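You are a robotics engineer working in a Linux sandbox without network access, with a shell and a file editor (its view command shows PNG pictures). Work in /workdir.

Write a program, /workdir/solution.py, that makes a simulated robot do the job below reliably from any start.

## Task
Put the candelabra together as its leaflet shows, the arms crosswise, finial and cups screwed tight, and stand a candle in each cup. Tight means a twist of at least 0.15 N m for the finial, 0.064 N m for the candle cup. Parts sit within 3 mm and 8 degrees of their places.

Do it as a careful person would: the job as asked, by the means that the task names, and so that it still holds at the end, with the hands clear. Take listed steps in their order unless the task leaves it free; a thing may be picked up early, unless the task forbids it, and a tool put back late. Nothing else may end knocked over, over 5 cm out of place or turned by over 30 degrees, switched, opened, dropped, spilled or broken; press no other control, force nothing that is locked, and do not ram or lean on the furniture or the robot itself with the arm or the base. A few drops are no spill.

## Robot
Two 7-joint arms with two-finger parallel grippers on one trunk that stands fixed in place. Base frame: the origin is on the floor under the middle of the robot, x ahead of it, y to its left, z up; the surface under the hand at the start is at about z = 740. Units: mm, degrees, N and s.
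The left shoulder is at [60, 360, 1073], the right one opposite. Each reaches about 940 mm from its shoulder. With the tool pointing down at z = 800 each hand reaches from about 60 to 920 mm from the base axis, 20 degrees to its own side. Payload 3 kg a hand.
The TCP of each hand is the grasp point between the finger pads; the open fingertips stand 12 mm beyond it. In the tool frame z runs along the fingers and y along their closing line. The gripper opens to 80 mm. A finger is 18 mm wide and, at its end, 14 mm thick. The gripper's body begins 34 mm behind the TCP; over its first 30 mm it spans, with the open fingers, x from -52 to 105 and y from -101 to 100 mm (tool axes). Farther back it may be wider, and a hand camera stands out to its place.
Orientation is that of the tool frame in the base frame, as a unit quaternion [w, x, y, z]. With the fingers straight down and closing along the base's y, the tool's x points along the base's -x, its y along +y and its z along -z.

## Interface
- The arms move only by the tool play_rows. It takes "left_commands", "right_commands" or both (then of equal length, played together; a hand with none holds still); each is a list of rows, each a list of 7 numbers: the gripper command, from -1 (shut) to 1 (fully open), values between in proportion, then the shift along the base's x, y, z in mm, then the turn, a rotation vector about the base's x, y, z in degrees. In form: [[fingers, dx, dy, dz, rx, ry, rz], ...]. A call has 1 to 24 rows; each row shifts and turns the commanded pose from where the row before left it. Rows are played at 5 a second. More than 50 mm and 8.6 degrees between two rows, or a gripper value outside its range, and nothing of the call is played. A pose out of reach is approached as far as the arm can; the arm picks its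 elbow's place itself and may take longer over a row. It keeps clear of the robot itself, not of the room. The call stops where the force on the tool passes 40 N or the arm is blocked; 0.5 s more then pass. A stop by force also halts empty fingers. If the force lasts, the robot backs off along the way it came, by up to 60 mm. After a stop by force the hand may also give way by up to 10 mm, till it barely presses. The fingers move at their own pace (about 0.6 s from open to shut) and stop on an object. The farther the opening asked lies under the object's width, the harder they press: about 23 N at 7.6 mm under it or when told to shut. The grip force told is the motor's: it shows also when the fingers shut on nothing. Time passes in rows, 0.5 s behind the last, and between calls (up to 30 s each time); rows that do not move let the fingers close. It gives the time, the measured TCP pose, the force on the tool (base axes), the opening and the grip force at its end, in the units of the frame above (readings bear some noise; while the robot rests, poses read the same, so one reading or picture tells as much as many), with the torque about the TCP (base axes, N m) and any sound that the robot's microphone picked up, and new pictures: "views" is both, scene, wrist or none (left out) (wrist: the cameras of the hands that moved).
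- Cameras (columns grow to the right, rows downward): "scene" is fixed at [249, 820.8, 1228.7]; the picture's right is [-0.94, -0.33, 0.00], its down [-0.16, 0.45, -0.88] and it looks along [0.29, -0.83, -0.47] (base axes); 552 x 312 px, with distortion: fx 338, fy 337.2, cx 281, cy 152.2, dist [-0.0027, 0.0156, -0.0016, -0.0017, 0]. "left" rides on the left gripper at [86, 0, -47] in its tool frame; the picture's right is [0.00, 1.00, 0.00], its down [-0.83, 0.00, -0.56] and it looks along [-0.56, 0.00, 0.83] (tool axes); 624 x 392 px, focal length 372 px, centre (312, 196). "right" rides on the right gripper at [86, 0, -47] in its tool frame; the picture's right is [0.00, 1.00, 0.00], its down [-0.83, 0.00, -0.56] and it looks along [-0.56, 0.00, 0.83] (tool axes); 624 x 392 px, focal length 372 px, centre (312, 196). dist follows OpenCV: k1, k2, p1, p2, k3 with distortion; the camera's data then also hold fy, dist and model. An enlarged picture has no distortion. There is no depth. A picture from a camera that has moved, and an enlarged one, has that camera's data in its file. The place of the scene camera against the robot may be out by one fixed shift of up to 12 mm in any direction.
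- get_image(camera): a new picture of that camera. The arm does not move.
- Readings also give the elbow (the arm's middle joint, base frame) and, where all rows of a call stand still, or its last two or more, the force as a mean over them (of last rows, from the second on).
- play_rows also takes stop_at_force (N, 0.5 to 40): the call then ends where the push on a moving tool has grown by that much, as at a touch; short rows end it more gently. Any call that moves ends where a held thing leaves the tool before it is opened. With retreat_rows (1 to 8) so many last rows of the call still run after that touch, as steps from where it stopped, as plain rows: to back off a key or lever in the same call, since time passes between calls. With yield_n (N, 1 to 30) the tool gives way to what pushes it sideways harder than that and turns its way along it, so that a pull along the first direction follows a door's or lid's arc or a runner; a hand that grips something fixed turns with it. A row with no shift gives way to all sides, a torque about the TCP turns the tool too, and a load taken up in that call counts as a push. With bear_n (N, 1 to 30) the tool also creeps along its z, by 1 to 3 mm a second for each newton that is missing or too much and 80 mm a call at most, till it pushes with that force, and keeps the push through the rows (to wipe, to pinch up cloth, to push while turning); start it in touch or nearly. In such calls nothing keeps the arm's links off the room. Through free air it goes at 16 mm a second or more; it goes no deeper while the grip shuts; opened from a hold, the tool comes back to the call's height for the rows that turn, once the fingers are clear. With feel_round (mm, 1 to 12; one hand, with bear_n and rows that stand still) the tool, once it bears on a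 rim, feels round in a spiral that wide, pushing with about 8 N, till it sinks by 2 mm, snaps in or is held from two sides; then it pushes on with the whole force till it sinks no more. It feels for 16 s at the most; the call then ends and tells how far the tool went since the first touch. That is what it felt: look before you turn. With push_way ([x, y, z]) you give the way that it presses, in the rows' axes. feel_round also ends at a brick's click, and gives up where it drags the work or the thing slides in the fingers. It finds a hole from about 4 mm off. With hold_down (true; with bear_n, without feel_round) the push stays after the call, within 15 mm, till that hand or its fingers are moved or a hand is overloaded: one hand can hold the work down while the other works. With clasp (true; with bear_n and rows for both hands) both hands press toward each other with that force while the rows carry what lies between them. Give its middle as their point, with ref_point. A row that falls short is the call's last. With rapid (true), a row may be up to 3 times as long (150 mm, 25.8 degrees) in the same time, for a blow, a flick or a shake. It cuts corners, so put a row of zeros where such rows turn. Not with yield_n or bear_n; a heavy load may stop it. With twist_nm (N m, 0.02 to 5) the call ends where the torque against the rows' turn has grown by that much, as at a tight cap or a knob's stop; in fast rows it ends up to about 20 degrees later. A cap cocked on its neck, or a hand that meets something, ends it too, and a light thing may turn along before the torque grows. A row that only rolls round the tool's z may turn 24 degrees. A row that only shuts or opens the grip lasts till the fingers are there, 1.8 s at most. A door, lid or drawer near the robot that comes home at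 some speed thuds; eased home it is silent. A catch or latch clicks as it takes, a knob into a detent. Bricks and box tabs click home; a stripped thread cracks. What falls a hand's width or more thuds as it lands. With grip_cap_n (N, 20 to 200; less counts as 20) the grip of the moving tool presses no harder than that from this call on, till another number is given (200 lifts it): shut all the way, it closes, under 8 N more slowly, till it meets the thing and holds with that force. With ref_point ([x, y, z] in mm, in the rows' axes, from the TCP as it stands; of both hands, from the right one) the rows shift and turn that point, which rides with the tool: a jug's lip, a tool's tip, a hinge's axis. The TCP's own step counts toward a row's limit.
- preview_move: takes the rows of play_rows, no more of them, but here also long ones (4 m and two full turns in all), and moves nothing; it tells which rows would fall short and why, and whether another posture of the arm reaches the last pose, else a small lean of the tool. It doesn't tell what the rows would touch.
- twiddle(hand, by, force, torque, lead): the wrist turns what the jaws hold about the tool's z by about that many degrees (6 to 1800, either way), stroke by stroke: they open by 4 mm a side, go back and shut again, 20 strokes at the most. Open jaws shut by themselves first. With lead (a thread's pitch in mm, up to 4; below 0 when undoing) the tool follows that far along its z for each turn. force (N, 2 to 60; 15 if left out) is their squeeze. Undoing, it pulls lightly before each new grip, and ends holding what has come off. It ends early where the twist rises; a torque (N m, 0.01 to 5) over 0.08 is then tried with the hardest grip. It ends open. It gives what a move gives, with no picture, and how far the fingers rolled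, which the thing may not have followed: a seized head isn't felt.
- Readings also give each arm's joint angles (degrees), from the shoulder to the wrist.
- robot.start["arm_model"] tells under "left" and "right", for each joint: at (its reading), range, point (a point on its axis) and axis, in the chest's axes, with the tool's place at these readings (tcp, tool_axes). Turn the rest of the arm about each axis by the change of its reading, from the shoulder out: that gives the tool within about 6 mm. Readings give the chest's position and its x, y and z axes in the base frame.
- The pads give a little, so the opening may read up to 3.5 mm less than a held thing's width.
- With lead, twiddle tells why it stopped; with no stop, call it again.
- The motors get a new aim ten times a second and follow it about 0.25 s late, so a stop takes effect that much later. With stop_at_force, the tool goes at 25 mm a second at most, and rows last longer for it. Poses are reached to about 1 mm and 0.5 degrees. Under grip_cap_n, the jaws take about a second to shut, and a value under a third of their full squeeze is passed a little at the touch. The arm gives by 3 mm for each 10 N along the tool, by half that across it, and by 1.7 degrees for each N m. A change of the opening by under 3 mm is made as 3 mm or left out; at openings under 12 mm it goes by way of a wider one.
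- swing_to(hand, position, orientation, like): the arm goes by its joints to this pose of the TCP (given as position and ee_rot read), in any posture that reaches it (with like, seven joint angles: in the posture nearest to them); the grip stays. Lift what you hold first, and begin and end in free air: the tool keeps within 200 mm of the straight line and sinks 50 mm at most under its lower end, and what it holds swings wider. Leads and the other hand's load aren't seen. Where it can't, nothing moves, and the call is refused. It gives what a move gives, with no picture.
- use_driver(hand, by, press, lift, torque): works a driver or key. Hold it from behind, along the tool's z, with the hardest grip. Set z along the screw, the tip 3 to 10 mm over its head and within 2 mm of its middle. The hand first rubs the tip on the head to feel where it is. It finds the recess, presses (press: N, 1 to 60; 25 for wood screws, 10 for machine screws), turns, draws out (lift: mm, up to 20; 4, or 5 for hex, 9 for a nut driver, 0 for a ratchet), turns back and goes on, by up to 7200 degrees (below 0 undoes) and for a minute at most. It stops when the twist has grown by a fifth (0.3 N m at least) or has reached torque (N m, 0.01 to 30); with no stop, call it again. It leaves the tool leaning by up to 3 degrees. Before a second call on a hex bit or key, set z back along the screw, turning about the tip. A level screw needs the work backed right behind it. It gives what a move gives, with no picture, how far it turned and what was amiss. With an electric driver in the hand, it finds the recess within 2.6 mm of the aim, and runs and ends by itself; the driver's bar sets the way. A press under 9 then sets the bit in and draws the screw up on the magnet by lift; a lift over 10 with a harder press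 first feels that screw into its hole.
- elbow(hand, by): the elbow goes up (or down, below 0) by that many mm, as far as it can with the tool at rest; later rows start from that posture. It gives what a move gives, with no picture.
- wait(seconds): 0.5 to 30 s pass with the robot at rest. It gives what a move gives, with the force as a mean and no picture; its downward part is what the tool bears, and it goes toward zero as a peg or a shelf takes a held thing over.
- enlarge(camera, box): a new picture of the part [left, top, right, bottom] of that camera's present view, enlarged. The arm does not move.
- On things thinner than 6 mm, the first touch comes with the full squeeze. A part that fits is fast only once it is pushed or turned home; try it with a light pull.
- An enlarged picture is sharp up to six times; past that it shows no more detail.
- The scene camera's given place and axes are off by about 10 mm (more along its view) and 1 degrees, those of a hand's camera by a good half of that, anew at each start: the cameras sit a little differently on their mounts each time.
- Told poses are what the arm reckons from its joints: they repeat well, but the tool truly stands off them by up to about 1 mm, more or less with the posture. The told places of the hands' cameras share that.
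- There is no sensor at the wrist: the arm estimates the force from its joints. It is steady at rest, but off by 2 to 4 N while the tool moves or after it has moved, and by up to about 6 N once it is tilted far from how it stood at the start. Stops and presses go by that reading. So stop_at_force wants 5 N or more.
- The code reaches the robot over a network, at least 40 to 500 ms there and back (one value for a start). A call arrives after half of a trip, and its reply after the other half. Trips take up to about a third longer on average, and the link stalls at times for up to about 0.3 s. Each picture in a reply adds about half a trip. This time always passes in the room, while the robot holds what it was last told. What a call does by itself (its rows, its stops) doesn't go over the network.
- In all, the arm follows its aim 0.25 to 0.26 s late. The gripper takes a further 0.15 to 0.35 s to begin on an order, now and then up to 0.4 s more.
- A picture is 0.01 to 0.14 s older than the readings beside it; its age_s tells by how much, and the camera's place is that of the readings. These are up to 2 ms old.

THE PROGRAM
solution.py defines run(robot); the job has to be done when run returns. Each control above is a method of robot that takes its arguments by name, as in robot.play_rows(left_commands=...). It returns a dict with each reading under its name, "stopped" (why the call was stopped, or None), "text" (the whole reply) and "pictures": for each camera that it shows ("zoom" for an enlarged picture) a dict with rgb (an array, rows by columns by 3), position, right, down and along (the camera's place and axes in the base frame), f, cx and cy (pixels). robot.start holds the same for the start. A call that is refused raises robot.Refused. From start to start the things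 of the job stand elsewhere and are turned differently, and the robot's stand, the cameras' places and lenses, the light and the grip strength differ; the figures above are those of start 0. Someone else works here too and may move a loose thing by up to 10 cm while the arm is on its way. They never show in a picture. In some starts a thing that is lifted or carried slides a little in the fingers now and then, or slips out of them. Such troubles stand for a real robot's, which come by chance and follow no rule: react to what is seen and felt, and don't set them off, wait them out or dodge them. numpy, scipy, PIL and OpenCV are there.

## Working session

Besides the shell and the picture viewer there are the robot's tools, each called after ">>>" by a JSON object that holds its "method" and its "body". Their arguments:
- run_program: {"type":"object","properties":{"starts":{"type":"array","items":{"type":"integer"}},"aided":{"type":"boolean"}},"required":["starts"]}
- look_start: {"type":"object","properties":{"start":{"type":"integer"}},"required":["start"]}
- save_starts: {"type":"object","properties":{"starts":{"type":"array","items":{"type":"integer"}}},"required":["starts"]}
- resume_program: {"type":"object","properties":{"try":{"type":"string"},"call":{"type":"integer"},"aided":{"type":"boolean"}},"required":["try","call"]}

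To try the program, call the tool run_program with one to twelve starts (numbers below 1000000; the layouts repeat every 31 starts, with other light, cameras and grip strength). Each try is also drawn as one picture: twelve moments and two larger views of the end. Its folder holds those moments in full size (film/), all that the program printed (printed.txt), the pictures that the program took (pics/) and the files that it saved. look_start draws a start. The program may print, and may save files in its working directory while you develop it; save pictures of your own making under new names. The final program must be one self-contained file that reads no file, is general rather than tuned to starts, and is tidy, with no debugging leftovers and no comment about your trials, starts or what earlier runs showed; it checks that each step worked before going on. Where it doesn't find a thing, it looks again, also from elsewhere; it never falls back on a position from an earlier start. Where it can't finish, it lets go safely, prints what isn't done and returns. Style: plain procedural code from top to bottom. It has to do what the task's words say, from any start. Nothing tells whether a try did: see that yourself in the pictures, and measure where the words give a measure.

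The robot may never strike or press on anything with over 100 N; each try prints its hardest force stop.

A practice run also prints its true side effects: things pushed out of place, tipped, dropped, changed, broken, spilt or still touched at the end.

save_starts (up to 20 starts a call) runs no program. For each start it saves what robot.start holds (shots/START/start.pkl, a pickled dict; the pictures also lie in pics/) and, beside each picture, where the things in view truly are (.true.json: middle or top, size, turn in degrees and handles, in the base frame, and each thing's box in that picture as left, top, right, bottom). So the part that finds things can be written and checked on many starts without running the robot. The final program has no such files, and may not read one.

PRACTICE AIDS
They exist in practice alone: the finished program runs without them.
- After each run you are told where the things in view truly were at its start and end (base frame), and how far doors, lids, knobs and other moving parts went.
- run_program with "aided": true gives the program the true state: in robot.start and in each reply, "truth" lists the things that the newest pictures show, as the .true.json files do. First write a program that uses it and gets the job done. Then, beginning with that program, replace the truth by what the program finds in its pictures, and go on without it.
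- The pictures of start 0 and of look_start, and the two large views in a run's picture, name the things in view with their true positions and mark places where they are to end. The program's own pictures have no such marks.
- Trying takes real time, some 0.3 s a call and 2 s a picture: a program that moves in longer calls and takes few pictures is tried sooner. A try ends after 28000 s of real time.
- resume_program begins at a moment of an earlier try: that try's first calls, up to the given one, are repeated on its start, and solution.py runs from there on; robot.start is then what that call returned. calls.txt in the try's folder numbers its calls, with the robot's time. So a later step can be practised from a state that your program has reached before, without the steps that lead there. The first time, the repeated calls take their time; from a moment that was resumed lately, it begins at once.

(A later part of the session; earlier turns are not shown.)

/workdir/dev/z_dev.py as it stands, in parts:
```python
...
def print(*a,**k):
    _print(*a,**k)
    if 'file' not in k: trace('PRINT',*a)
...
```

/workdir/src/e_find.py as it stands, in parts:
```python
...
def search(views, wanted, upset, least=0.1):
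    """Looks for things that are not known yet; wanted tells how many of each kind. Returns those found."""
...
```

>>> {"method": "run_program", "body": {"starts": [131,132,133,134,135,136,137,138,139,140,141,142]}}

```text
start 131: the program ran to its end; ended at 2581 s after 1227 calls; force stops 0; side effects: none; picture: runs/039_start131/film.png
truly, at the start (base frame, mm): candelabra foot middle [740.0, -83.0, 813.0], turned 11.0 degrees; bell cover middle [503.0, -109.0, 758.0], turned -56.0 degrees; long arm middle [908.0, 260.0, 752.0], turned -18.0 degrees; black bead middle [685.0, 319.0, 758.0], turned 16.0 degrees; short arm middle [718.0, 142.0, 751.0], turned 92.0 degrees; collar middle [615.0, 158.0, 746.0], turned 57.0 degrees; votive candle middle [726.0, -332.0, 763.0], turned -147.0 degrees; votive candle middle [629.0, -487.0, 763.0], turned 78.0 degrees; votive candle middle [403.0, -288.0, 763.0], turned 59.0 degrees; votive candle middle [625.0, -208.0, 763.0], turned 92.0 degrees; finial middle [416.0, 123.0, 753.0], turned -78.0 degrees; candle cup middle [625.0, 77.0, 759.0], turned -86.0 degrees; candle cup middle [614.0, -146.0, 759.0], turned -17.0 degrees; candle cup middle [597.0, -40.0, 759.0], turned 97.0 degrees; candle cup middle [525.0, -229.0, 759.0], turned -19.0 degrees
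truly, at the end (base frame, mm): candelabra foot middle [549.0, -7.0, 812.0], turned -11.0 degrees; bell cover middle [549.0, -8.0, 778.0], turned -68.0 degrees; long arm middle [549.0, -8.0, 808.0], turned -15.0 degrees; black bead middle [549.0, -7.0, 828.0], turned 15.0 degrees; short arm middle [549.0, -8.0, 857.0], turned 80.0 degrees; collar middle [549.0, -7.0, 866.0], turned 58.0 degrees; votive candle middle [559.0, 56.0, 899.0], turned -176.0 degrees; votive candle middle [538.0, -71.0, 899.0], turned -152.0 degrees; votive candle middle [452.0, 19.0, 850.0], turned -126.0 degrees; votive candle middle [647.0, -33.0, 850.0], turned 167.0 degrees; finial middle [549.0, -7.0, 896.0], turned -44.0 degrees; candle cup middle [539.0, -71.0, 879.0], turned -85.0 degrees; candle cup middle [646.0, -33.0, 830.0], turned 62.0 degrees; candle cup middle [453.0, 18.0, 830.0], turned -87.0 degrees
setback: the cup slipped out of the fingers
setback: the cup is not where it was seen
setback: the long arm slipped out of the fingers
setback: the short arm slipped out of the fingers
setback: the short arm has slid in the fingers
setback: the foot is not where it was
the candelabra is complete

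start 132: the program ran to its end; ended at 1853 s after 915 calls; force stops 0; side effects: none; picture: runs/039_start132/film.png
truly, at the start (base frame, mm): candelabra foot middle [679.0, -106.0, 813.0], turned 8.0 degrees; bell cover middle [504.0, 173.0, 758.0], turned -52.0 degrees; long arm middle [602.0, 379.0, 752.0], turned -124.0 degrees; black bead middle [348.0, 226.0, 758.0], turned 164.0 degrees; short arm middle [692.0, 164.0, 751.0], turned 46.0 degrees; collar middle [521.0, 47.0, 746.0], turned 86.0 degrees; votive candle middle [536.0, -241.0, 763.0], turned -29.0 degrees; votive candle middle [611.0, -226.0, 763.0], turned 56.0 degrees; votive candle middle [713.0, -547.0, 763.0], turned -1.0 degrees; votive candle middle [648.0, -297.0, 763.0], turned -95.0 degrees; finial middle [689.0, 14.0, 753.0], turned 50.0 degrees; candle cup middle [375.0, -170.0, 759.0], turned -119.0 degrees; candle cup middle [543.0, -56.0, 759.0], turned 168.0 degrees; candle cup middle [740.0, -393.0, 759.0], turned -52.0 degrees; candle cup middle [739.0, -278.0, 759.0], turned 39.0 degrees
truly, at the end (base frame, mm): candelabra foot middle [581.0, -95.0, 812.0], turned -6.0 degrees; bell cover middle [581.0, -94.0, 778.0], turned -57.0 degrees; long arm middle [581.0, -95.0, 808.0], turned 173.0 degrees; black bead middle [580.0, -94.0, 828.0], turned 158.0 degrees; short arm middle [580.0, -95.0, 857.0], turned 84.0 degrees; collar middle [580.0, -95.0, 866.0], turned 80.0 degrees; votive candle middle [681.0, -106.0, 850.0], turned 75.0 degrees; votive candle middle [586.0, -31.0, 899.0], turned 10.0 degrees; votive candle middle [574.0, -159.0, 899.0], turned 153.0 degrees; votive candle middle [480.0, -84.0, 850.0], turned -179.0 degrees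; finial middle [581.0, -95.0, 896.0], turned 4.0 degrees; candle cup middle [481.0, -83.0, 830.0], turned 46.0 degrees; candle cup middle [680.0, -107.0, 830.0], turned 83.0 degrees; candle cup middle [574.0, -159.0, 879.0], turned -62.0 degrees; candle cup middle [587.0, -31.0, 879.0], turned -103.0 degrees
setback: the candle is not where it was seen
the candelabra is complete

start 133: the program ran to its end; ended at 1808 s after 800 calls; force stops 0; side effects: none; picture: runs/039_start133/film.png
truly, at the start (base frame, mm): candelabra foot middle [576.0, -145.0, 813.0], turned -18.0 degrees; bell cover middle [631.0, 309.0, 758.0], turned 102.0 degrees; long arm middle [390.0, 228.0, 752.0], turned -97.0 degrees; black bead middle [824.0, 239.0, 758.0], turned 70.0 degrees; short arm middle [688.0, 54.0, 751.0], turned 86.0 degrees; collar middle [783.0, 112.0, 746.0], turned 117.0 degrees; votive candle middle [787.0, -215.0, 763.0], turned 58.0 degrees; votive candle middle [623.0, -264.0, 763.0], turned -80.0 degrees; votive candle middle [590.0, -335.0, 763.0], turned 31.0 degrees; votive candle middle [758.0, -42.0, 763.0], turned 130.0 degrees; finial middle [657.0, 196.0, 753.0], turned -29.0 degrees; candle cup middle [378.0, -233.0, 759.0], turned -178.0 degrees; candle cup middle [841.0, -427.0, 759.0], turned 103.0 degrees; candle cup middle [539.0, 14.0, 759.0], turned -21.0 degrees; candle cup middle [746.0, -537.0, 759.0], turned 15.0 degrees; candelabra leaflet middle [937.0, -52.0, 873.0], turned -88.0 degrees
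truly, at the end (base frame, mm): candelabra foot middle [553.0, -119.0, 812.0], turned -6.0 degrees; bell cover middle [554.0, -119.0, 778.0], turned 101.0 degrees; long arm middle [554.0, -119.0, 808.0], turned 173.0 degrees; black bead middle [554.0, -118.0, 828.0], turned 64.0 degrees; short arm middle [554.0, -119.0, 857.0], turned 84.0 degrees; collar middle [554.0, -119.0, 866.0], turned 116.0 degrees; votive candle middle [547.0, -183.0, 899.0], turned 172.0 degrees; votive candle middle [654.0, -131.0, 850.0], turned -28.0 degrees; votive candle middle [560.0, -54.0, 899.0], turned -24.0 degrees; votive candle middle [454.0, -106.0, 850.0], turned -47.0 degrees; finial middle [553.0, -119.0, 896.0], turned -66.0 degrees; candle cup middle [560.0, -55.0, 879.0], turned 103.0 degrees; candle cup middle [455.0, -106.0, 830.0], turned 6.0 degrees; candle cup middle [653.0, -131.0, 830.0], turned -122.0 degrees; candle cup middle [547.0, -182.0, 879.0], turned -158.0 degrees
the candelabra is complete

start 134: the program ran to its end; ended at 1723 s after 758 calls; force stops 0; side effects: none; picture: runs/039_start134/film.png
truly, at the start (base frame, mm): candelabra foot middle [613.0, -17.0, 813.0], turned -114.0 degrees; bell cover middle [466.0, 106.0, 758.0], turned 11.0 degrees; long arm middle [781.0, 164.0, 752.0], turned 71.0 degrees; black bead middle [827.0, 338.0, 758.0], turned -27.0 degrees; short arm middle [643.0, 253.0, 751.0], turned -88.0 degrees; collar middle [555.0, 216.0, 746.0], turned -103.0 degrees; votive candle middle [509.0, -405.0, 763.0], turned 125.0 degrees; votive candle middle [778.0, -330.0, 763.0], turned -2.0 degrees; votive candle middle [695.0, -463.0, 763.0], turned 86.0 degrees; votive candle middle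 [468.0, -107.0, 763.0], turned -177.0 degrees; finial middle [722.0, 422.0, 753.0], turned -26.0 degrees; candle cup middle [623.0, -261.0, 759.0], turned -91.0 degrees; candle cup middle [862.0, -353.0, 759.0], turned 13.0 degrees; candle cup middle [514.0, -309.0, 759.0], turned 28.0 degrees; candle cup middle [705.0, -221.0, 759.0], turned -108.0 degrees; candelabra leaflet middle [954.0, -40.0, 873.0], turned -90.0 degrees
truly, at the end (base frame, mm): candelabra foot middle [613.0, -17.0, 812.0], turned -115.0 degrees; bell cover middle [613.0, -18.0, 778.0], turned 14.0 degrees; long arm middle [613.0, -17.0, 808.0], turned -24.0 degrees; black bead middle [613.0, -18.0, 828.0], turned -38.0 degrees; short arm middle [613.0, -18.0, 857.0], turned -114.0 degrees; collar middle [614.0, -18.0, 866.0], turned -105.0 degrees; votive candle middle [639.0, 41.0, 899.0], turned 91.0 degrees; votive candle middle [521.0, 24.0, 850.0], turned 174.0 degrees; votive candle middle [587.0, -77.0, 899.0], turned -159.0 degrees; votive candle middle [705.0, -59.0, 850.0], turned -90.0 degrees; finial middle [613.0, -17.0, 896.0], turned -121.0 degrees; candle cup middle [521.0, 23.0, 830.0], turned 82.0 degrees; candle cup middle [587.0, -76.0, 879.0], turned 69.0 degrees; candle cup middle [640.0, 41.0, 879.0], turned -100.0 degrees; candle cup middle [704.0, -58.0, 830.0], turned -47.0 degrees
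the candelabra is complete

start 135: the program ran to its end; ended at 1996 s after 816 calls; force stops 0; side effects: none; picture: runs/039_start135/film.png
truly, at the start (base frame, mm): candelabra foot middle [646.0, -25.0, 813.0], turned -178.0 degrees; bell cover middle [564.0, -222.0, 758.0], turned 109.0 degrees; long arm middle [839.0, 264.0, 752.0], turned 1.0 degrees; black bead middle [754.0, 30.0, 758.0], turned -154.0 degrees; short arm middle [540.0, 139.0, 751.0], turned -162.0 degrees; collar middle [699.0, 159.0, 746.0], turned 33.0 degrees; votive candle middle [858.0, -328.0, 763.0], turned -177.0 degrees; votive candle middle [373.0, -419.0, 763.0], turned 34.0 degrees; votive candle middle [621.0, -372.0, 763.0], turned -114.0 degrees; votive candle middle [656.0, -441.0, 763.0], turned -15.0 degrees; finial middle [515.0, -72.0, 753.0], turned 55.0 degrees; candle cup middle [652.0, -259.0, 759.0], turned 126.0 degrees; candle cup middle [743.0, -326.0, 759.0], turned 69.0 degrees; candle cup middle [449.0, -325.0, 759.0], turned 109.0 degrees; candle cup middle [614.0, -543.0, 759.0], turned 78.0 degrees
truly, at the end (base frame, mm): candelabra foot middle [612.0, 33.0, 812.0], turned 176.0 degrees; bell cover middle [611.0, 33.0, 778.0], turned 104.0 degrees; long arm middle [612.0, 33.0, 808.0], turned -4.0 degrees; black bead middle [612.0, 33.0, 828.0], turned -161.0 degrees; short arm middle [613.0, 33.0, 857.0], turned -95.0 degrees; collar middle [612.0, 32.0, 866.0], turned 25.0 degrees; votive candle middle [617.0, 98.0, 899.0], turned 60.0 degrees; votive candle middle [608.0, -31.0, 899.0], turned 139.0 degrees; votive candle middle [712.0, 26.0, 850.0], turned -37.0 degrees; votive candle middle [511.0, 40.0, 850.0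], turned 171.0 degrees; finial middle [612.0, 33.0, 896.0], turned -31.0 degrees; candle cup middle [712.0, 26.0, 830.0], turned -131.0 degrees; candle cup middle [512.0, 39.0, 830.0], turned -112.0 degrees; candle cup middle [618.0, 97.0, 879.0], turned 46.0 degrees; candle cup middle [607.0, -30.0, 879.0], turned 23.0 degrees
setback: the cup is not where it was seen
the candelabra is complete

start 136: the program ran to its end; ended at 1767 s after 875 calls; force stops 0; side effects: none; picture: runs/039_start136/film.png
truly, at the start (base frame, mm): candelabra foot middle [635.0, -69.0, 813.0], turned -77.0 degrees; bell cover middle [716.0, 142.0, 758.0], turned 63.0 degrees; long arm middle [443.0, 328.0, 752.0], turned 179.0 degrees; black bead middle [535.0, 95.0, 758.0], turned 134.0 degrees; short arm middle [758.0, -48.0, 751.0], turned 85.0 degrees; collar middle [738.0, 258.0, 746.0], turned 26.0 degrees; votive candle middle [699.0, -210.0, 763.0], turned 177.0 degrees; votive candle middle [445.0, -579.0, 763.0], turned 39.0 degrees; votive candle middle [408.0, -303.0, 763.0], turned -136.0 degrees; votive candle middle [815.0, -383.0, 763.0], turned -107.0 degrees; finial middle [478.0, 161.0, 753.0], turned 177.0 degrees; candle cup middle [530.0, -243.0, 759.0], turned 111.0 degrees; candle cup middle [723.0, -561.0, 759.0], turned 4.0 degrees; candle cup middle [488.0, -76.0, 759.0], turned 16.0 degrees; candle cup middle [677.0, -380.0, 759.0], turned -78.0 degrees
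truly, at the end (base frame, mm): candelabra foot middle [551.0, -62.0, 812.0], turned -90.0 degrees; bell cover middle [551.0, -62.0, 778.0], turned 64.0 degrees; long arm middle [551.0, -62.0, 808.0], turned 180.0 degrees; black bead middle [550.0, -63.0, 828.0], turned 134.0 degrees; short arm middle [551.0, -62.0, 857.0], turned 90.0 degrees; collar middle [551.0, -63.0, 866.0], turned 24.0 degrees; votive candle middle [651.0, -63.0, 850.0], turned -104.0 degrees; votive candle middle [551.0, -127.0, 899.0], turned 69.0 degrees; votive candle middle [450.0, -61.0, 850.0], turned 44.0 degrees; votive candle middle [550.0, 3.0, 899.0], turned 173.0 degrees; finial middle [551.0, -62.0, 896.0], turned 139.0 degrees; candle cup middle [451.0, -61.0, 830.0], turned -82.0 degrees; candle cup middle [551.0, 2.0, 879.0], turned 39.0 degrees; candle cup middle [651.0, -63.0, 830.0], turned 108.0 degrees; candle cup middle [551.0, -126.0, 879.0], turned -68.0 degrees
setback: the finial slipped out of the fingers
setback: the cup slipped out of the fingers
the candelabra is complete

start 137: the program ran to its end; ended at 1883 s after 881 calls; force stops 0; side effects: none; picture: runs/039_start137/film.png
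truly, at the start (base frame, mm): candelabra foot middle [694.0, 23.0, 813.0], turned -166.0 degrees; bell cover middle [578.0, 286.0, 758.0], turned -20.0 degrees; long arm middle [729.0, 428.0, 752.0], turned -23.0 degrees; black bead middle [822.0, 117.0, 758.0], turned -136.0 degrees; short arm middle [873.0, 280.0, 751.0], turned -157.0 degrees; collar middle [647.0, 188.0, 746.0], turned 55.0 degrees; votive candle middle [777.0, -173.0, 763.0], turned -79.0 degrees; votive candle middle [839.0, -259.0, 763.0], turned -179.0 degrees; votive candle middle [733.0, -342.0, 763.0], turned 72.0 degrees; votive candle middle [672.0, -438.0, 763.0], turned 6.0 degrees; finial middle [656.0, 270.0, 753.0], turned -128.0 degrees; candle cup middle [881.0, -129.0, 759.0], turned -119.0 degrees; candle cup middle [525.0, -231.0, 759.0], turned -120.0 degrees; candle cup middle [721.0, -98.0, 759.0], turned 180.0 degrees; candle cup middle [760.0, -234.0, 759.0], turned 5.0 degrees
truly, at the end (base frame, mm): candelabra foot middle [610.0, 30.0, 812.0], turned 178.0 degrees; bell cover middle [610.0, 31.0, 778.0], turned 22.0 degrees; long arm middle [610.0, 30.0, 808.0], turned -1.0 degrees; black bead middle [610.0, 30.0, 828.0], turned 163.0 degrees; short arm middle [610.0, 30.0, 857.0], turned -91.0 degrees; collar middle [611.0, 30.0, 866.0], turned 49.0 degrees; votive candle middle [711.0, 28.0, 850.0], turned 9.0 degrees; votive candle middle [510.0, 33.0, 850.0], turned 0.0 degrees; votive candle middle [611.0, 95.0, 899.0], turned 21.0 degrees; votive candle middle [608.0, -35.0, 899.0], turned 145.0 degrees; finial middle [610.0, 30.0, 896.0], turned 44.0 degrees; candle cup middle [609.0, -34.0, 879.0], turned 108.0 degrees; candle cup middle [510.0, 32.0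, 830.0], turned 61.0 degrees; candle cup middle [710.0, 28.0, 830.0], turned -93.0 degrees; candle cup middle [612.0, 94.0, 879.0], turned -112.0 degrees
setback: the bell cover slipped out of the fingers
setback: the cup slipped out of the fingers
the candelabra is complete

start 138: the program ran to its end; ended at 1717 s after 779 calls; force stops 0; side effects: none; picture: runs/039_start138/film.png
truly, at the start (base frame, mm): candelabra foot middle [486.0, -19.0, 813.0], turned 75.0 degrees; bell cover middle [693.0, 19.0, 758.0], turned 73.0 degrees; long arm middle [773.0, 213.0, 752.0], turned -85.0 degrees; black bead middle [773.0, -56.0, 758.0], turned 31.0 degrees; short arm middle [685.0, 239.0, 751.0], turned -79.0 degrees; collar middle [593.0, 152.0, 746.0], turned 45.0 degrees; votive candle middle [536.0, -323.0, 763.0], turned 174.0 degrees; votive candle middle [795.0, -171.0, 763.0], turned 169.0 degrees; votive candle middle [732.0, -184.0, 763.0], turned 64.0 degrees; votive candle middle [710.0, -284.0, 763.0], turned -89.0 degrees; finial middle [430.0, 293.0, 753.0], turned 135.0 degrees; candle cup middle [527.0, -175.0, 759.0], turned -100.0 degrees; candle cup middle [654.0, -148.0, 759.0], turned -59.0 degrees; candle cup middle [636.0, -72.0, 759.0], turned 100.0 degrees; candle cup middle [677.0, -456.0, 759.0], turned 180.0 degrees
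truly, at the end (base frame, mm): candelabra foot middle [485.0, -20.0, 812.0], turned 74.0 degrees; bell cover middle [485.0, -20.0, 778.0], turned 74.0 degrees; long arm middle [485.0, -20.0, 808.0], turned -16.0 degrees; black bead middle [485.0, -20.0, 828.0], turned 35.0 degrees; short arm middle [485.0, -20.0, 857.0], turned -106.0 degrees; collar middle [485.0, -20.0, 866.0], turned 50.0 degrees; votive candle middle [389.0, 8.0, 850.0], turned -1.0 degrees; votive candle middle [502.0, 42.0, 899.0], turned 143.0 degrees; votive candle middle [582.0, -49.0, 850.0], turned 167.0 degrees; votive candle middle [466.0, -82.0, 899.0], turned 34.0 degrees; finial middle [485.0, -20.0, 896.0], turned 29.0 degrees; candle cup middle [581.0, -48.0, 830.0], turned -27.0 degrees; candle cup middle [389.0, 8.0, 830.0], turned 117.0 degrees; candle cup middle [503.0, 41.0, 879.0], turned -41.0 degrees; candle cup middle [467.0, -82.0, 879.0], turned 179.0 degrees
the candelabra is complete

start 139: the program ran to its end; ended at 2240 s after 928 calls; force stops 0; side effects: none; picture: runs/039_start139/film.png
truly, at the start (base frame, mm): candelabra foot middle [658.0, -87.0, 813.0], turned -5.0 degrees; bell cover middle [466.0, -65.0, 758.0], turned -15.0 degrees; long arm middle [718.0, 202.0, 752.0], turned -161.0 degrees; black bead middle [407.0, 50.0, 758.0], turned 81.0 degrees; short arm middle [668.0, 367.0, 751.0], turned -94.0 degrees; collar middle [584.0, 64.0, 746.0], turned -78.0 degrees; votive candle middle [542.0, -307.0, 763.0], turned 4.0 degrees; votive candle middle [651.0, -296.0, 763.0], turned -39.0 degrees; votive candle middle [726.0, -322.0, 763.0], turned -170.0 degrees; votive candle middle [754.0, -208.0, 763.0],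 turned -63.0 degrees; finial middle [519.0, 180.0, 753.0], turned -174.0 degrees; candle cup middle [469.0, -274.0, 759.0], turned 126.0 degrees; candle cup middle [760.0, -544.0, 759.0], turned -28.0 degrees; candle cup middle [632.0, -522.0, 759.0], turned 4.0 degrees; candle cup middle [834.0, -396.0, 759.0], turned 153.0 degrees; candelabra leaflet middle [904.0, -90.0, 873.0], turned -90.0 degrees
truly, at the end (base frame, mm): candelabra foot middle [606.0, -34.0, 812.0], turned -2.0 degrees; bell cover middle [606.0, -34.0, 778.0], turned -19.0 degrees; long arm middle [607.0, -33.0, 808.0], turned 1.0 degrees; black bead middle [606.0, -33.0, 828.0], turned 82.0 degrees; short arm middle [607.0, -34.0, 857.0], turned -90.0 degrees; collar middle [607.0, -34.0, 866.0], turned -76.0 degrees; votive candle middle [606.0, 31.0, 899.0], turned -56.0 degrees; votive candle middle [506.0, -35.0, 850.0], turned 142.0 degrees; votive candle middle [606.0, -99.0, 899.0], turned -20.0 degrees; votive candle middle [707.0, -31.0, 850.0], turned 88.0 degrees; finial middle [606.0, -34.0, 896.0], turned -134.0 degrees; candle cup middle [707.0, -32.0, 830.0], turned -149.0 degrees; candle cup middle [607.0, -98.0, 879.0], turned -65.0 degrees; candle cup middle [607.0, 30.0, 879.0], turned -63.0 degrees; candle cup middle [507.0, -35.0, 830.0], turned 25.0 degrees
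setback: the long arm does not go on
the candelabra is complete

start 140: the program ran to its end; ended at 1914 s after 970 calls; force stops 0; side effects: none; picture: runs/039_start140/film.png
truly, at the start (base frame, mm): candelabra foot middle [667.0, -65.0, 813.0], turned -79.0 degrees; bell cover middle [485.0, -61.0, 758.0], turned -21.0 degrees; long arm middle [593.0, 343.0, 752.0], turned 3.0 degrees; black bead middle [666.0, 93.0, 758.0], turned 176.0 degrees; short arm middle [800.0, 203.0, 751.0], turned -85.0 degrees; collar middle [529.0, 179.0, 746.0], turned 68.0 degrees; votive candle middle [888.0, -384.0, 763.0], turned 143.0 degrees; votive candle middle [736.0, -329.0, 763.0], turned 101.0 degrees; votive candle middle [593.0, -194.0, 763.0], turned -103.0 degrees; votive candle middle [513.0, -189.0, 763.0], turned 83.0 degrees; finial middle [565.0, 413.0, 753.0], turned 35.0 degrees; candle cup middle [733.0, -260.0, 759.0], turned 16.0 degrees; candle cup middle [612.0, -289.0, 759.0], turned -39.0 degrees; candle cup middle [737.0, -533.0, 759.0], turned -144.0 degrees; candle cup middle [795.0, -163.0, 759.0], turned 62.0 degrees
truly, at the end (base frame, mm): candelabra foot middle [610.0, -33.0, 812.0], turned -92.0 degrees; bell cover middle [610.0, -32.0, 778.0], turned -32.0 degrees; long arm middle [610.0, -33.0, 808.0], turned -178.0 degrees; black bead middle [610.0, -33.0, 828.0], turned 178.0 degrees; short arm middle [610.0, -32.0, 857.0], turned -88.0 degrees; collar middle [610.0, -33.0, 866.0], turned 69.0 degrees; votive candle middle [613.0, -97.0, 899.0], turned -114.0 degrees; votive candle middle [607.0, 32.0, 899.0], turned 42.0 degrees; votive candle middle [711.0, -28.0, 850.0], turned -1.0 degrees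; votive candle middle [509.0, -37.0, 850.0], turned -96.0 degrees; finial middle [610.0, -33.0, 896.0], turned -32.0 degrees; candle cup middle [608.0, 32.0, 879.0], turned -82.0 degrees; candle cup middle [510.0, -37.0, 830.0], turned 143.0 degrees; candle cup middle [613.0, -96.0, 879.0], turned 51.0 degrees; candle cup middle [710.0, -28.0, 830.0], turned -157.0 degrees
setback: the long arm does not go on
the candelabra is complete

start 141: the program ran to its end; ended at 1702 s after 831 calls; force stops 0; side effects: none; picture: runs/039_start141/film.png
truly, at the start (base frame, mm): candelabra foot middle [671.0, -135.0, 813.0], turned -51.0 degrees; bell cover middle [414.0, -49.0, 758.0], turned 64.0 degrees; long arm middle [721.0, 112.0, 752.0], turned 89.0 degrees; black bead middle [631.0, 355.0, 758.0], turned 18.0 degrees; short arm middle [619.0, 130.0, 751.0], turned -109.0 degrees; collar middle [536.0, -71.0, 746.0], turned 26.0 degrees; votive candle middle [474.0, -471.0, 763.0], turned 85.0 degrees; votive candle middle [493.0, -540.0, 763.0], turned -105.0 degrees; votive candle middle [742.0, -258.0, 763.0], turned 177.0 degrees; votive candle middle [767.0, -442.0, 763.0], turned 140.0 degrees; finial middle [625.0, 274.0, 753.0], turned 47.0 degrees; candle cup middle [614.0, -276.0, 759.0], turned 149.0 degrees; candle cup middle [402.0, -349.0, 759.0], turned 164.0 degrees; candle cup middle [521.0, -177.0, 759.0], turned -159.0 degrees; candle cup middle [469.0, -262.0, 759.0], turned 41.0 degrees; candelabra leaflet middle [904.0, -90.0, 873.0], turned -90.0 degrees
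truly, at the end (base frame, mm): candelabra foot middle [609.0, -31.0, 812.0], turned -91.0 degrees; bell cover middle [610.0, -31.0, 778.0], turned 67.0 degrees; long arm middle [610.0, -31.0, 808.0], turned 1.0 degrees; black bead middle [610.0, -31.0, 828.0], turned 20.0 degrees; short arm middle [610.0, -31.0, 857.0], turned -88.0 degrees; collar middle [610.0, -30.0, 866.0], turned 19.0 degrees; votive candle middle [606.0, 34.0, 899.0], turned 37.0 degrees; votive candle middle [612.0, -96.0, 899.0], turned 47.0 degrees; votive candle middle [710.0, -30.0, 850.0], turned -142.0 degrees; votive candle middle [509.0, -32.0, 850.0], turned -39.0 degrees; finial middle [609.0, -31.0, 896.0], turned 56.0 degrees; candle cup middle [510.0, -32.0, 830.0], turned -25.0 degrees; candle cup middle [612.0, -95.0, 879.0], turned 108.0 degrees; candle cup middle [710.0, -30.0, 830.0], turned -67.0 degrees; candle cup middle [607.0, 33.0, 879.0], turned -23.0 degrees
the candelabra is complete

start 142: the program ran to its end; ended at 1672 s after 794 calls; force stops 0; side effects: none; picture: runs/039_start142/film.png
truly, at the start (base frame, mm): candelabra foot middle [782.0, -51.0, 813.0], turned -74.0 degrees; bell cover middle [687.0, 232.0, 758.0], turned 9.0 degrees; long arm middle [831.0, 200.0, 752.0], turned -94.0 degrees; black bead middle [755.0, 156.0, 758.0], turned 87.0 degrees; short arm middle [632.0, 133.0, 751.0], turned -1.0 degrees; collar middle [672.0, 315.0, 746.0], turned 78.0 degrees; votive candle middle [632.0, -128.0, 763.0], turned -115.0 degrees; votive candle middle [562.0, -103.0, 763.0], turned 92.0 degrees; votive candle middle [912.0, -395.0, 763.0], turned -36.0 degrees; votive candle middle [505.0, -232.0, 763.0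], turned 161.0 degrees; finial middle [580.0, 254.0, 753.0], turned 6.0 degrees; candle cup middle [813.0, -224.0, 759.0], turned -142.0 degrees; candle cup middle [732.0, -279.0, 759.0], turned -6.0 degrees; candle cup middle [681.0, -207.0, 759.0], turned -170.0 degrees; candle cup middle [620.0, -405.0, 759.0], turned -146.0 degrees
truly, at the end (base frame, mm): candelabra foot middle [491.0, 27.0, 812.0], turned -1.0 degrees; bell cover middle [490.0, 27.0, 778.0], turned 14.0 degrees; long arm middle [490.0, 26.0, 808.0], turned 179.0 degrees; black bead middle [490.0, 26.0, 828.0], turned 86.0 degrees; short arm middle [491.0, 26.0, 857.0], turned 88.0 degrees; collar middle [491.0, 26.0, 866.0], turned 72.0 degrees; votive candle middle [389.0, 29.0, 850.0], turned 63.0 degrees; votive candle middle [591.0, 24.0, 850.0], turned 140.0 degrees; votive candle middle [489.0, -38.0, 899.0], turned 61.0 degrees; votive candle middle [493.0, 90.0, 899.0], turned 109.0 degrees; finial middle [491.0, 27.0, 896.0], turned -19.0 degrees; candle cup middle [493.0, 90.0, 879.0], turned 162.0 degrees; candle cup middle [390.0, 29.0, 830.0], turned 179.0 degrees; candle cup middle [590.0, 24.0, 830.0], turned -84.0 degrees; candle cup middle [489.0, -38.0, 879.0], turned -153.0 degrees
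the candelabra is complete
```

```bash
cd /workdir; cmp solution.py runs/039_start142/solution.py && echo same; cat dev/last.py; python3 dev/last.py 039
```

```text
same
# last.py RUNNUMBER : last picture of each try of that run
import sys,glob,os,cv2,numpy as np
ims=[]
for d in sorted(glob.glob('/workdir/runs/%s_*'%sys.argv[1])):
    fs=sorted([f for f in glob.glob(d+'/pics/*.png') if 'scene' not in f],key=lambda f:int(os.path.basename(f).split('_')[0]))
    im=cv2.resize(cv2.imread(fs[-1]),None,fx=.55,fy=.55);cv2.putText(im,d.split('start')[-1],(4,20),0,.7,(255,255,0),2);ims.append(im)
while len(ims)%4: ims.append(ims[0]*0)
cv2.imwrite('/workdir/v.png',np.vstack([np.hstack(ims[i:i+4]) for i in range(0,len(ims),4)]))
```

View /workdir/v.png

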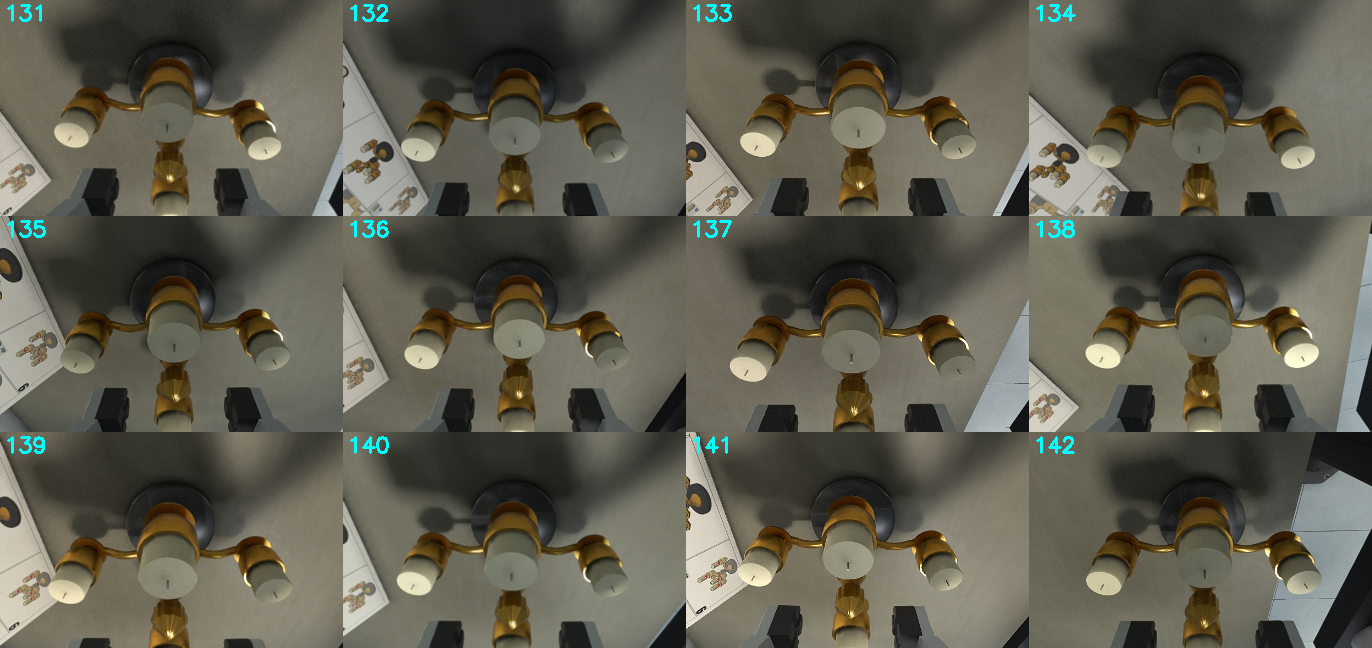

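View /workdir/runs/039_start131/film.png

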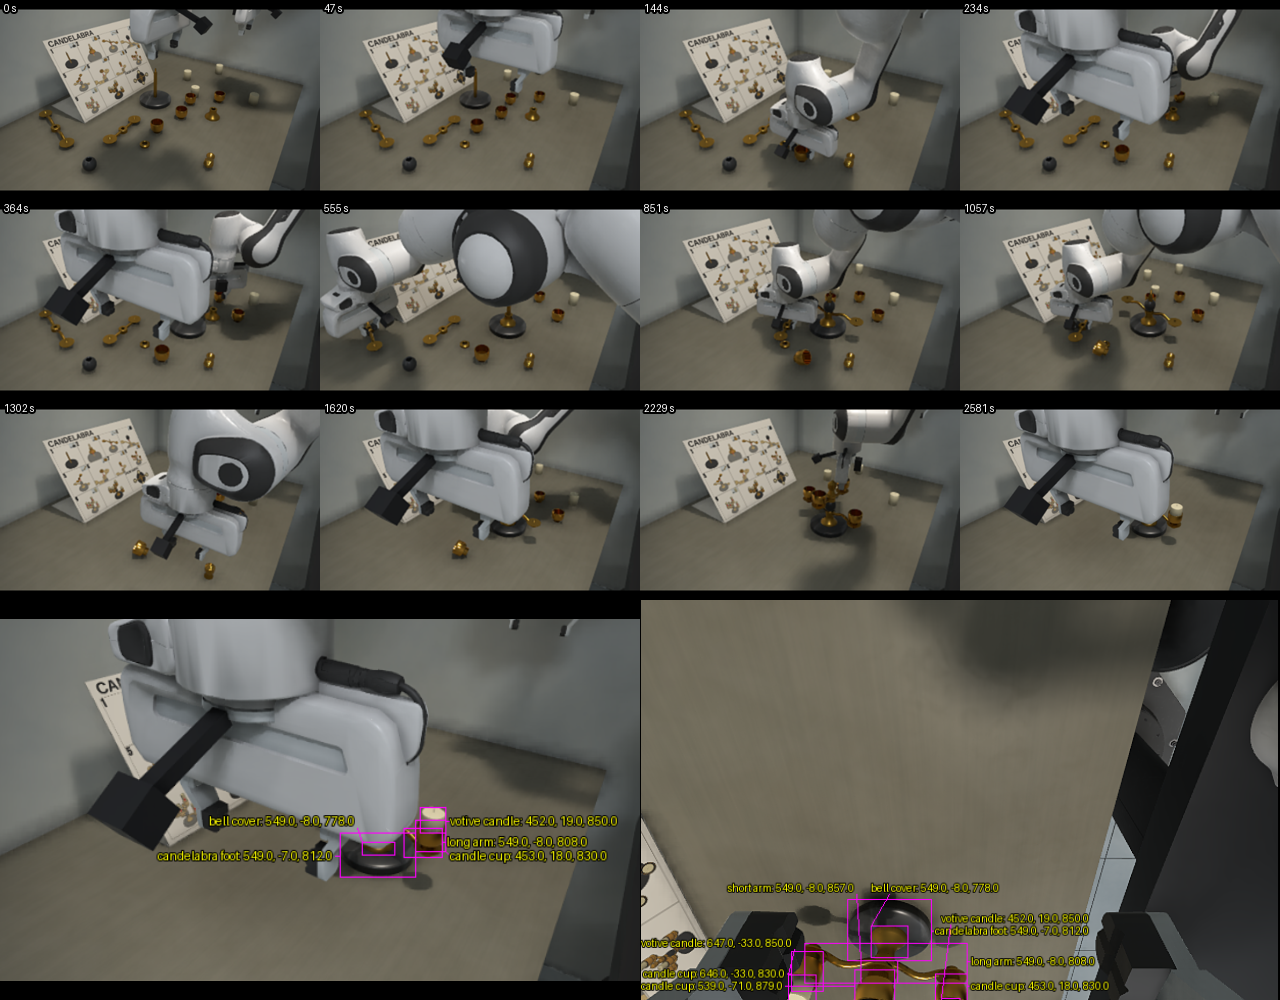

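```bash
cd /workdir; cat > dev/g3.py <<'E'
import re,glob,numpy as np
for f in sorted(glob.glob('/workdir/runs/03[678]_*/log.txt')):
    L=open(f).read().split('\n');g=None;P=[]
    for l in L:
        m=re.search(r'width (long arm|short arm) (\S+) (\S+)',l)
        if m: g=None;P=[];w=(m[2][0],m[3])
        m=re.search(r'grip (long arm|short arm) \[(.*?)\] \[(.*?)\] free (\S+) \[(.*?)\] (\S+)',l)
        if m and not P: g=(m[1][:5],max(map(float,m[2].split(','))),m[3],m[5],m[6])
        m=re.search(r'put on (long arm|short arm) \[(.*?)\]',l)
        if m: P.append(m[2])
        if P and ('seated' in l or 'setback' in l):
            print(f.split('/')[-2][9:],*w,*g[:2],'[%s]'%g[2],'tilt',g[4],'n',len(P),'[%s]'%P[-1],'FAIL' if 'setback' in l else '');P=[]
E
python3 dev/g3.py | sort -k4,4 -s | awk '{print}' | cut -c1-90
```

```text
100 l 24.80 long  1.0 [-0.2, 0.0, 0.2] tilt 0.26 n 3 [1.3, 0.0] 
101 l 24.70 long  1.0 [-0.0, 0.0, 0.1] tilt 0.66 n 2 [-1.3, 0.0] 
102 l 24.70 long  0.87 [-0.4, -0.0, 1.2] tilt 0.28 n 1 [0.0, 0.0] 
103 l 24.90 long  1.0 [-2.9, 0.0, 0.8] tilt 0.67 n 1 [0.0, 0.0] 
104 l 24.80 long  1.0 [-0.7, 0.0, 0.9] tilt 1.02 n 1 [0.0, 0.0] 
105 l 24.90 long  1.0 [-0.5, -0.0, 1.4] tilt 0.31 n 1 [0.0, 0.0] 
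106 l 24.90 long  0.99 [-0.7, 0.0, 0.7] tilt 0.24 n 1 [0.0, 0.0] 
107 l 24.80 long  1.0 [0.1, 0.0, -0.0] tilt 0.63 n 19 [1.3, -2.3] FAIL
107 l 24.80 long  1.0 [-0.9, -0.0, 1.1] tilt 0.28 n 1 [0.0, 0.0] 
108 l 24.80 long  1.0 [-0.0, 0.0, 0.1] tilt 0.30 n 5 [-0.6, -1.1] 
109 l 24.80 long  0.98 [-0.8, -0.0, 0.8] tilt 0.78 n 1 [0.0, 0.0] 
110 l 24.90 long  1.0 [-1.1, -0.1, 1.1] tilt 0.71 n 1 [0.0, 0.0] 
111 l 25.00 long  0.98 [0.3, -0.0, -0.1] tilt 1.59 n 3 [1.3, 0.0] 
112 l 24.80 long  0.86 [-0.9, -0.0, 1.1] tilt 0.43 n 1 [0.0, 0.0] 
113 l 24.70 long  1.0 [-0.4, 0.1, 0.9] tilt 0.40 n 1 [0.0, 0.0] 
114 l 25.00 long  1.0 [-0.9, 0.0, 0.8] tilt 0.63 n 1 [0.0, 0.0] 
115 l 24.80 long  1.0 [-1.2, 0.0, 1.5] tilt 0.90 n 1 [0.0, 0.0] 
116 l 25.00 long  0.96 [-1.1, -0.0, 1.0] tilt 1.19 n 1 [0.0, 0.0] 
117 l 24.90 long  1.0 [-0.5, -0.0, 0.6] tilt 0.95 n 1 [0.0, 0.0] 
118 l 24.90 long  1.0 [0.0, 0.0, -0.1] tilt 0.31 n 7 [0.6, -1.1] 
119 l 24.80 long  1.0 [-0.6, -0.0, -3.8] tilt 1.70 n 1 [0.0, 0.0] 
120 l 24.80 long  0.98 [-0.0, 0.1, 0.4] tilt 0.68 n 1 [0.0, 0.0] 
121 l 24.80 long  1.0 [0.0, -0.0, -0.1] tilt 0.46 n 4 [-0.6, 1.1] 
122 l 25.00 long  0.9 [-0.0, -0.0, -0.0] tilt 0.67 n 5 [-0.6, -1.1] 
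123 l 24.80 long  1.0 [-1.8, 0.0, 1.0] tilt 0.62 n 1 [0.0, 0.0] 
115 l 24.80 long  1.0 [-0.9, -0.0, 1.7] tilt 0.88 n 1 [0.0, 0.0] 
124 l 25.00 long  1.0 [-0.8, 0.0, 0.7] tilt 1.20 n 1 [0.0, 0.0] 
125 l 25.10 long  1.0 [-0.0, 0.0, 0.1] tilt 0.21 n 7 [0.6, -1.1] 
126 l 24.90 long  1.0 [0.1, 0.0, 1.6] tilt 0.81 n 1 [0.0, 0.0] 
127 l 24.90 long  1.0 [0.1, 0.0, 0.0] tilt 0.85 n 3 [1.3, 0.0] 
128 r 25.00 long  0.88 [-0.8, 0.0, 1.2] tilt 0.13 n 1 [0.0, 0.0] 
129 l 24.90 long  1.0 [0.5, -0.1, -0.4] tilt 0.28 n 1 [0.0, 0.0] 
130 l 24.80 long  1.0 [-0.7, -0.0, 1.6] tilt 1.30 n 1 [0.0, 0.0] 
146 l 24.80 long  1.0 [0.3, 0.1, -0.2] tilt 0.31 n 1 [0.0, 0.0] 
154 l 24.90 long  1.0 [-0.9, -0.0, 1.4] tilt 0.74 n 1 [0.0, 0.0] 
177 l 24.90 long  1.0 [0.0, 0.0, -0.0] tilt 0.12 n 3 [1.3, 0.0] 
208 l 24.80 long  1.0 [-0.0, 0.0, 0.0] tilt 0.98 n 4 [-0.6, 1.1] 
100 l 24.80 short 0.99 [0.1, -0.0, -0.0] tilt 1.06 n 1 [0.0, 0.0] 
101 l 24.70 short 1.0 [0.1, 0.0, 0.1] tilt 0.25 n 3 [1.3, 0.0] 
102 l 24.70 short 1.0 [0.0, 0.0, 0.2] tilt 0.44 n 3 [1.3, 0.0] 
103 l 24.90 short 0.97 [-0.5, 0.0, -0.2] tilt 0.61 n 1 [0.0, 0.0] 
104 l 24.80 short 1.0 [0.0, 0.0, 0.0] tilt 0.40 n 3 [1.3, 0.0] 
105 r 24.90 short 1.0 [0.1, -0.0, 0.1] tilt 0.40 n 10 [2.0, 1.1] 
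106 l 24.90 short 0.98 [-0.1, 0.0, -0.1] tilt 0.85 n 1 [0.0, 0.0] 
107 l 24.80 short 1.0 [0.1, 0.0, 0.0] tilt 0.85 n 3 [1.3, 0.0] 
108 l 24.80 short 0.95 [-0.1, 0.0, 0.1] tilt 0.79 n 1 [0.0, 0.0] 
109 l 24.80 short 0.95 [-0.2, -0.0, -0.1] tilt 1.20 n 1 [0.0, 0.0] 
110 l 24.80 short 1.0 [0.1, -0.0, 0.2] tilt 0.57 n 3 [1.3, 0.0] 
111 l 25.00 short 0.99 [0.6, 0.0, -0.1] tilt 0.66 n 1 [0.0, 0.0] 
112 l 24.80 short 0.96 [-0.0, -0.0, 0.1] tilt 0.83 n 3 [1.3, 0.0] 
113 l 24.70 short 0.99 [-0.3, -0.0, 0.4] tilt 0.69 n 1 [0.0, 0.0] 
114 l 25.00 short 1.0 [-0.2, -0.0, 0.3] tilt 0.57 n 1 [0.0, 0.0] 
116 l 24.80 short 1.0 [0.1, 0.0, 0.0] tilt 0.75 n 3 [1.3, 0.0] 
117 l 24.90 short 0.95 [0.2, -0.0, -0.4] tilt 0.99 n 1 [0.0, 0.0] 
118 l 24.90 short 0.98 [-0.3, 0.1, 0.1] tilt 0.95 n 1 [0.0, 0.0] 
119 l 24.80 short 0.93 [-0.2, -0.1, 0.2] tilt 1.00 n 1 [0.0, 0.0] 
120 r 24.80 short 0.96 [0.5, -0.0, -0.3] tilt 0.72 n 1 [0.0, 0.0] 
121 l 24.80 short 0.99 [0.1, -0.0, 0.4] tilt 0.59 n 1 [0.0, 0.0] 
122 l 25.00 short 1.0 [-0.9, -0.1, 0.7] tilt 0.61 n 1 [0.0, 0.0] 
123 l 24.80 short 0.95 [0.1, -0.0, 0.1] tilt 0.80 n 3 [1.3, 0.0] 
115 l 24.80 short 1.0 [0.1, -0.0, 0.1] tilt 0.76 n 7 [0.6, -1.1] 
124 l 24.70 short 1.0 [0.1, 0.0, -0.0] tilt 0.31 n 6 [0.6, 1.1] FAIL
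125 l 25.10 short 0.98 [-0.3, 0.0, 0.2] tilt 0.21 n 1 [0.0, 0.0] 
126 l 24.80 short 1.0 [-0.0, 0.0, 0.1] tilt 0.20 n 1 [0.0, 0.0] 
127 l 24.80 short 1.0 [0.1, 0.0, 0.0] tilt 0.65 n 5 [-0.6, -1.1] 
128 l 25.00 short 1.0 [-0.3, -0.1, 0.4] tilt 0.57 n 1 [0.0, 0.0] 
129 l 24.90 short 0.96 [0.6, -0.0, -1.0] tilt 0.70 n 1 [0.0, 0.0] 
130 l 24.80 short 1.0 [0.1, -0.0, -4.4] tilt 0.54 n 1 [0.0, 0.0] 
146 l 24.80 short 0.94 [0.6, 0.0, -1.5] tilt 1.03 n 1 [0.0, 0.0] 
154 l 24.90 short 0.98 [0.0, 0.0, 0.5] tilt 0.58 n 1 [0.0, 0.0] 
177 l 24.90 short 0.98 [-0.2, 0.0, -0.3] tilt 0.48 n 1 [0.0, 0.0] 
208 l 24.80 short 1.0 [0.1, 0.0, 0.0] tilt 0.52 n 3 [1.3, 0.0] 
```

```bash
cd /workdir; head -3 runs/039_start131/calls.txt | cut -c1-200; grep -n -i "left the tool\|thud\|sound" runs/039_start131/calls.txt | cut -c1-200 | head; ls runs/039_start131/pics/*.png | wc -l;  ls runs/039_start131/pics | head -8; ls runs/039_start131/film
```

```text
1 1.1 s play_rows
2 3.3 s play_rows
3 4.8 s play_rows
151
000_left.json
000_left.png
000_right.json
000_right.png
000_scene.json
000_scene.png
011_left.json
011_left.png
00_0s.png
01_47s.png
02_144s.png
03_234s.png
04_364s.png
05_555s.png
06_851s.png
07_1057s.png
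08_1302s.png
09_1620s.png
10_2229s.png
11_2581s.png
```

```bash
cd /workdir && cmp solution.py runs/039_start142/solution.py && echo same && wc -l solution.py && ls runs | tail -15 && cat dev/g3.py && grep -n "def " solution.py | wc -l
```

```text
same
2001 solution.py
038_start154
038_start177
038_start208
039_start131
039_start132
039_start133
039_start134
039_start135
039_start136
039_start137
039_start138
039_start139
039_start140
039_start141
039_start142
import re,glob,numpy as np
for f in sorted(glob.glob('/workdir/runs/03[678]_*/log.txt')):
    L=open(f).read().split('\n');g=None;P=[]
    for l in L:
        m=re.search(r'width (long arm|short arm) (\S+) (\S+)',l)
        if m: g=None;P=[];w=(m[2][0],m[3])
        m=re.search(r'grip (long arm|short arm) \[(.*?)\] \[(.*?)\] free (\S+) \[(.*?)\] (\S+)',l)
        if m and not P: g=(m[1][:5],max(map(float,m[2].split(','))),m[3],m[5],m[6])
        m=re.search(r'put on (long arm|short arm) \[(.*?)\]',l)
        if m: P.append(m[2])
        if P and ('seated' in l or 'setback' in l):
            print(f.split('/')[-2][9:],*w,*g[:2],'[%s]'%g[2],'tilt',g[4],'n',len(P),'[%s]'%P[-1],'FAIL' if 'setback' in l else '');P=[]
167
```

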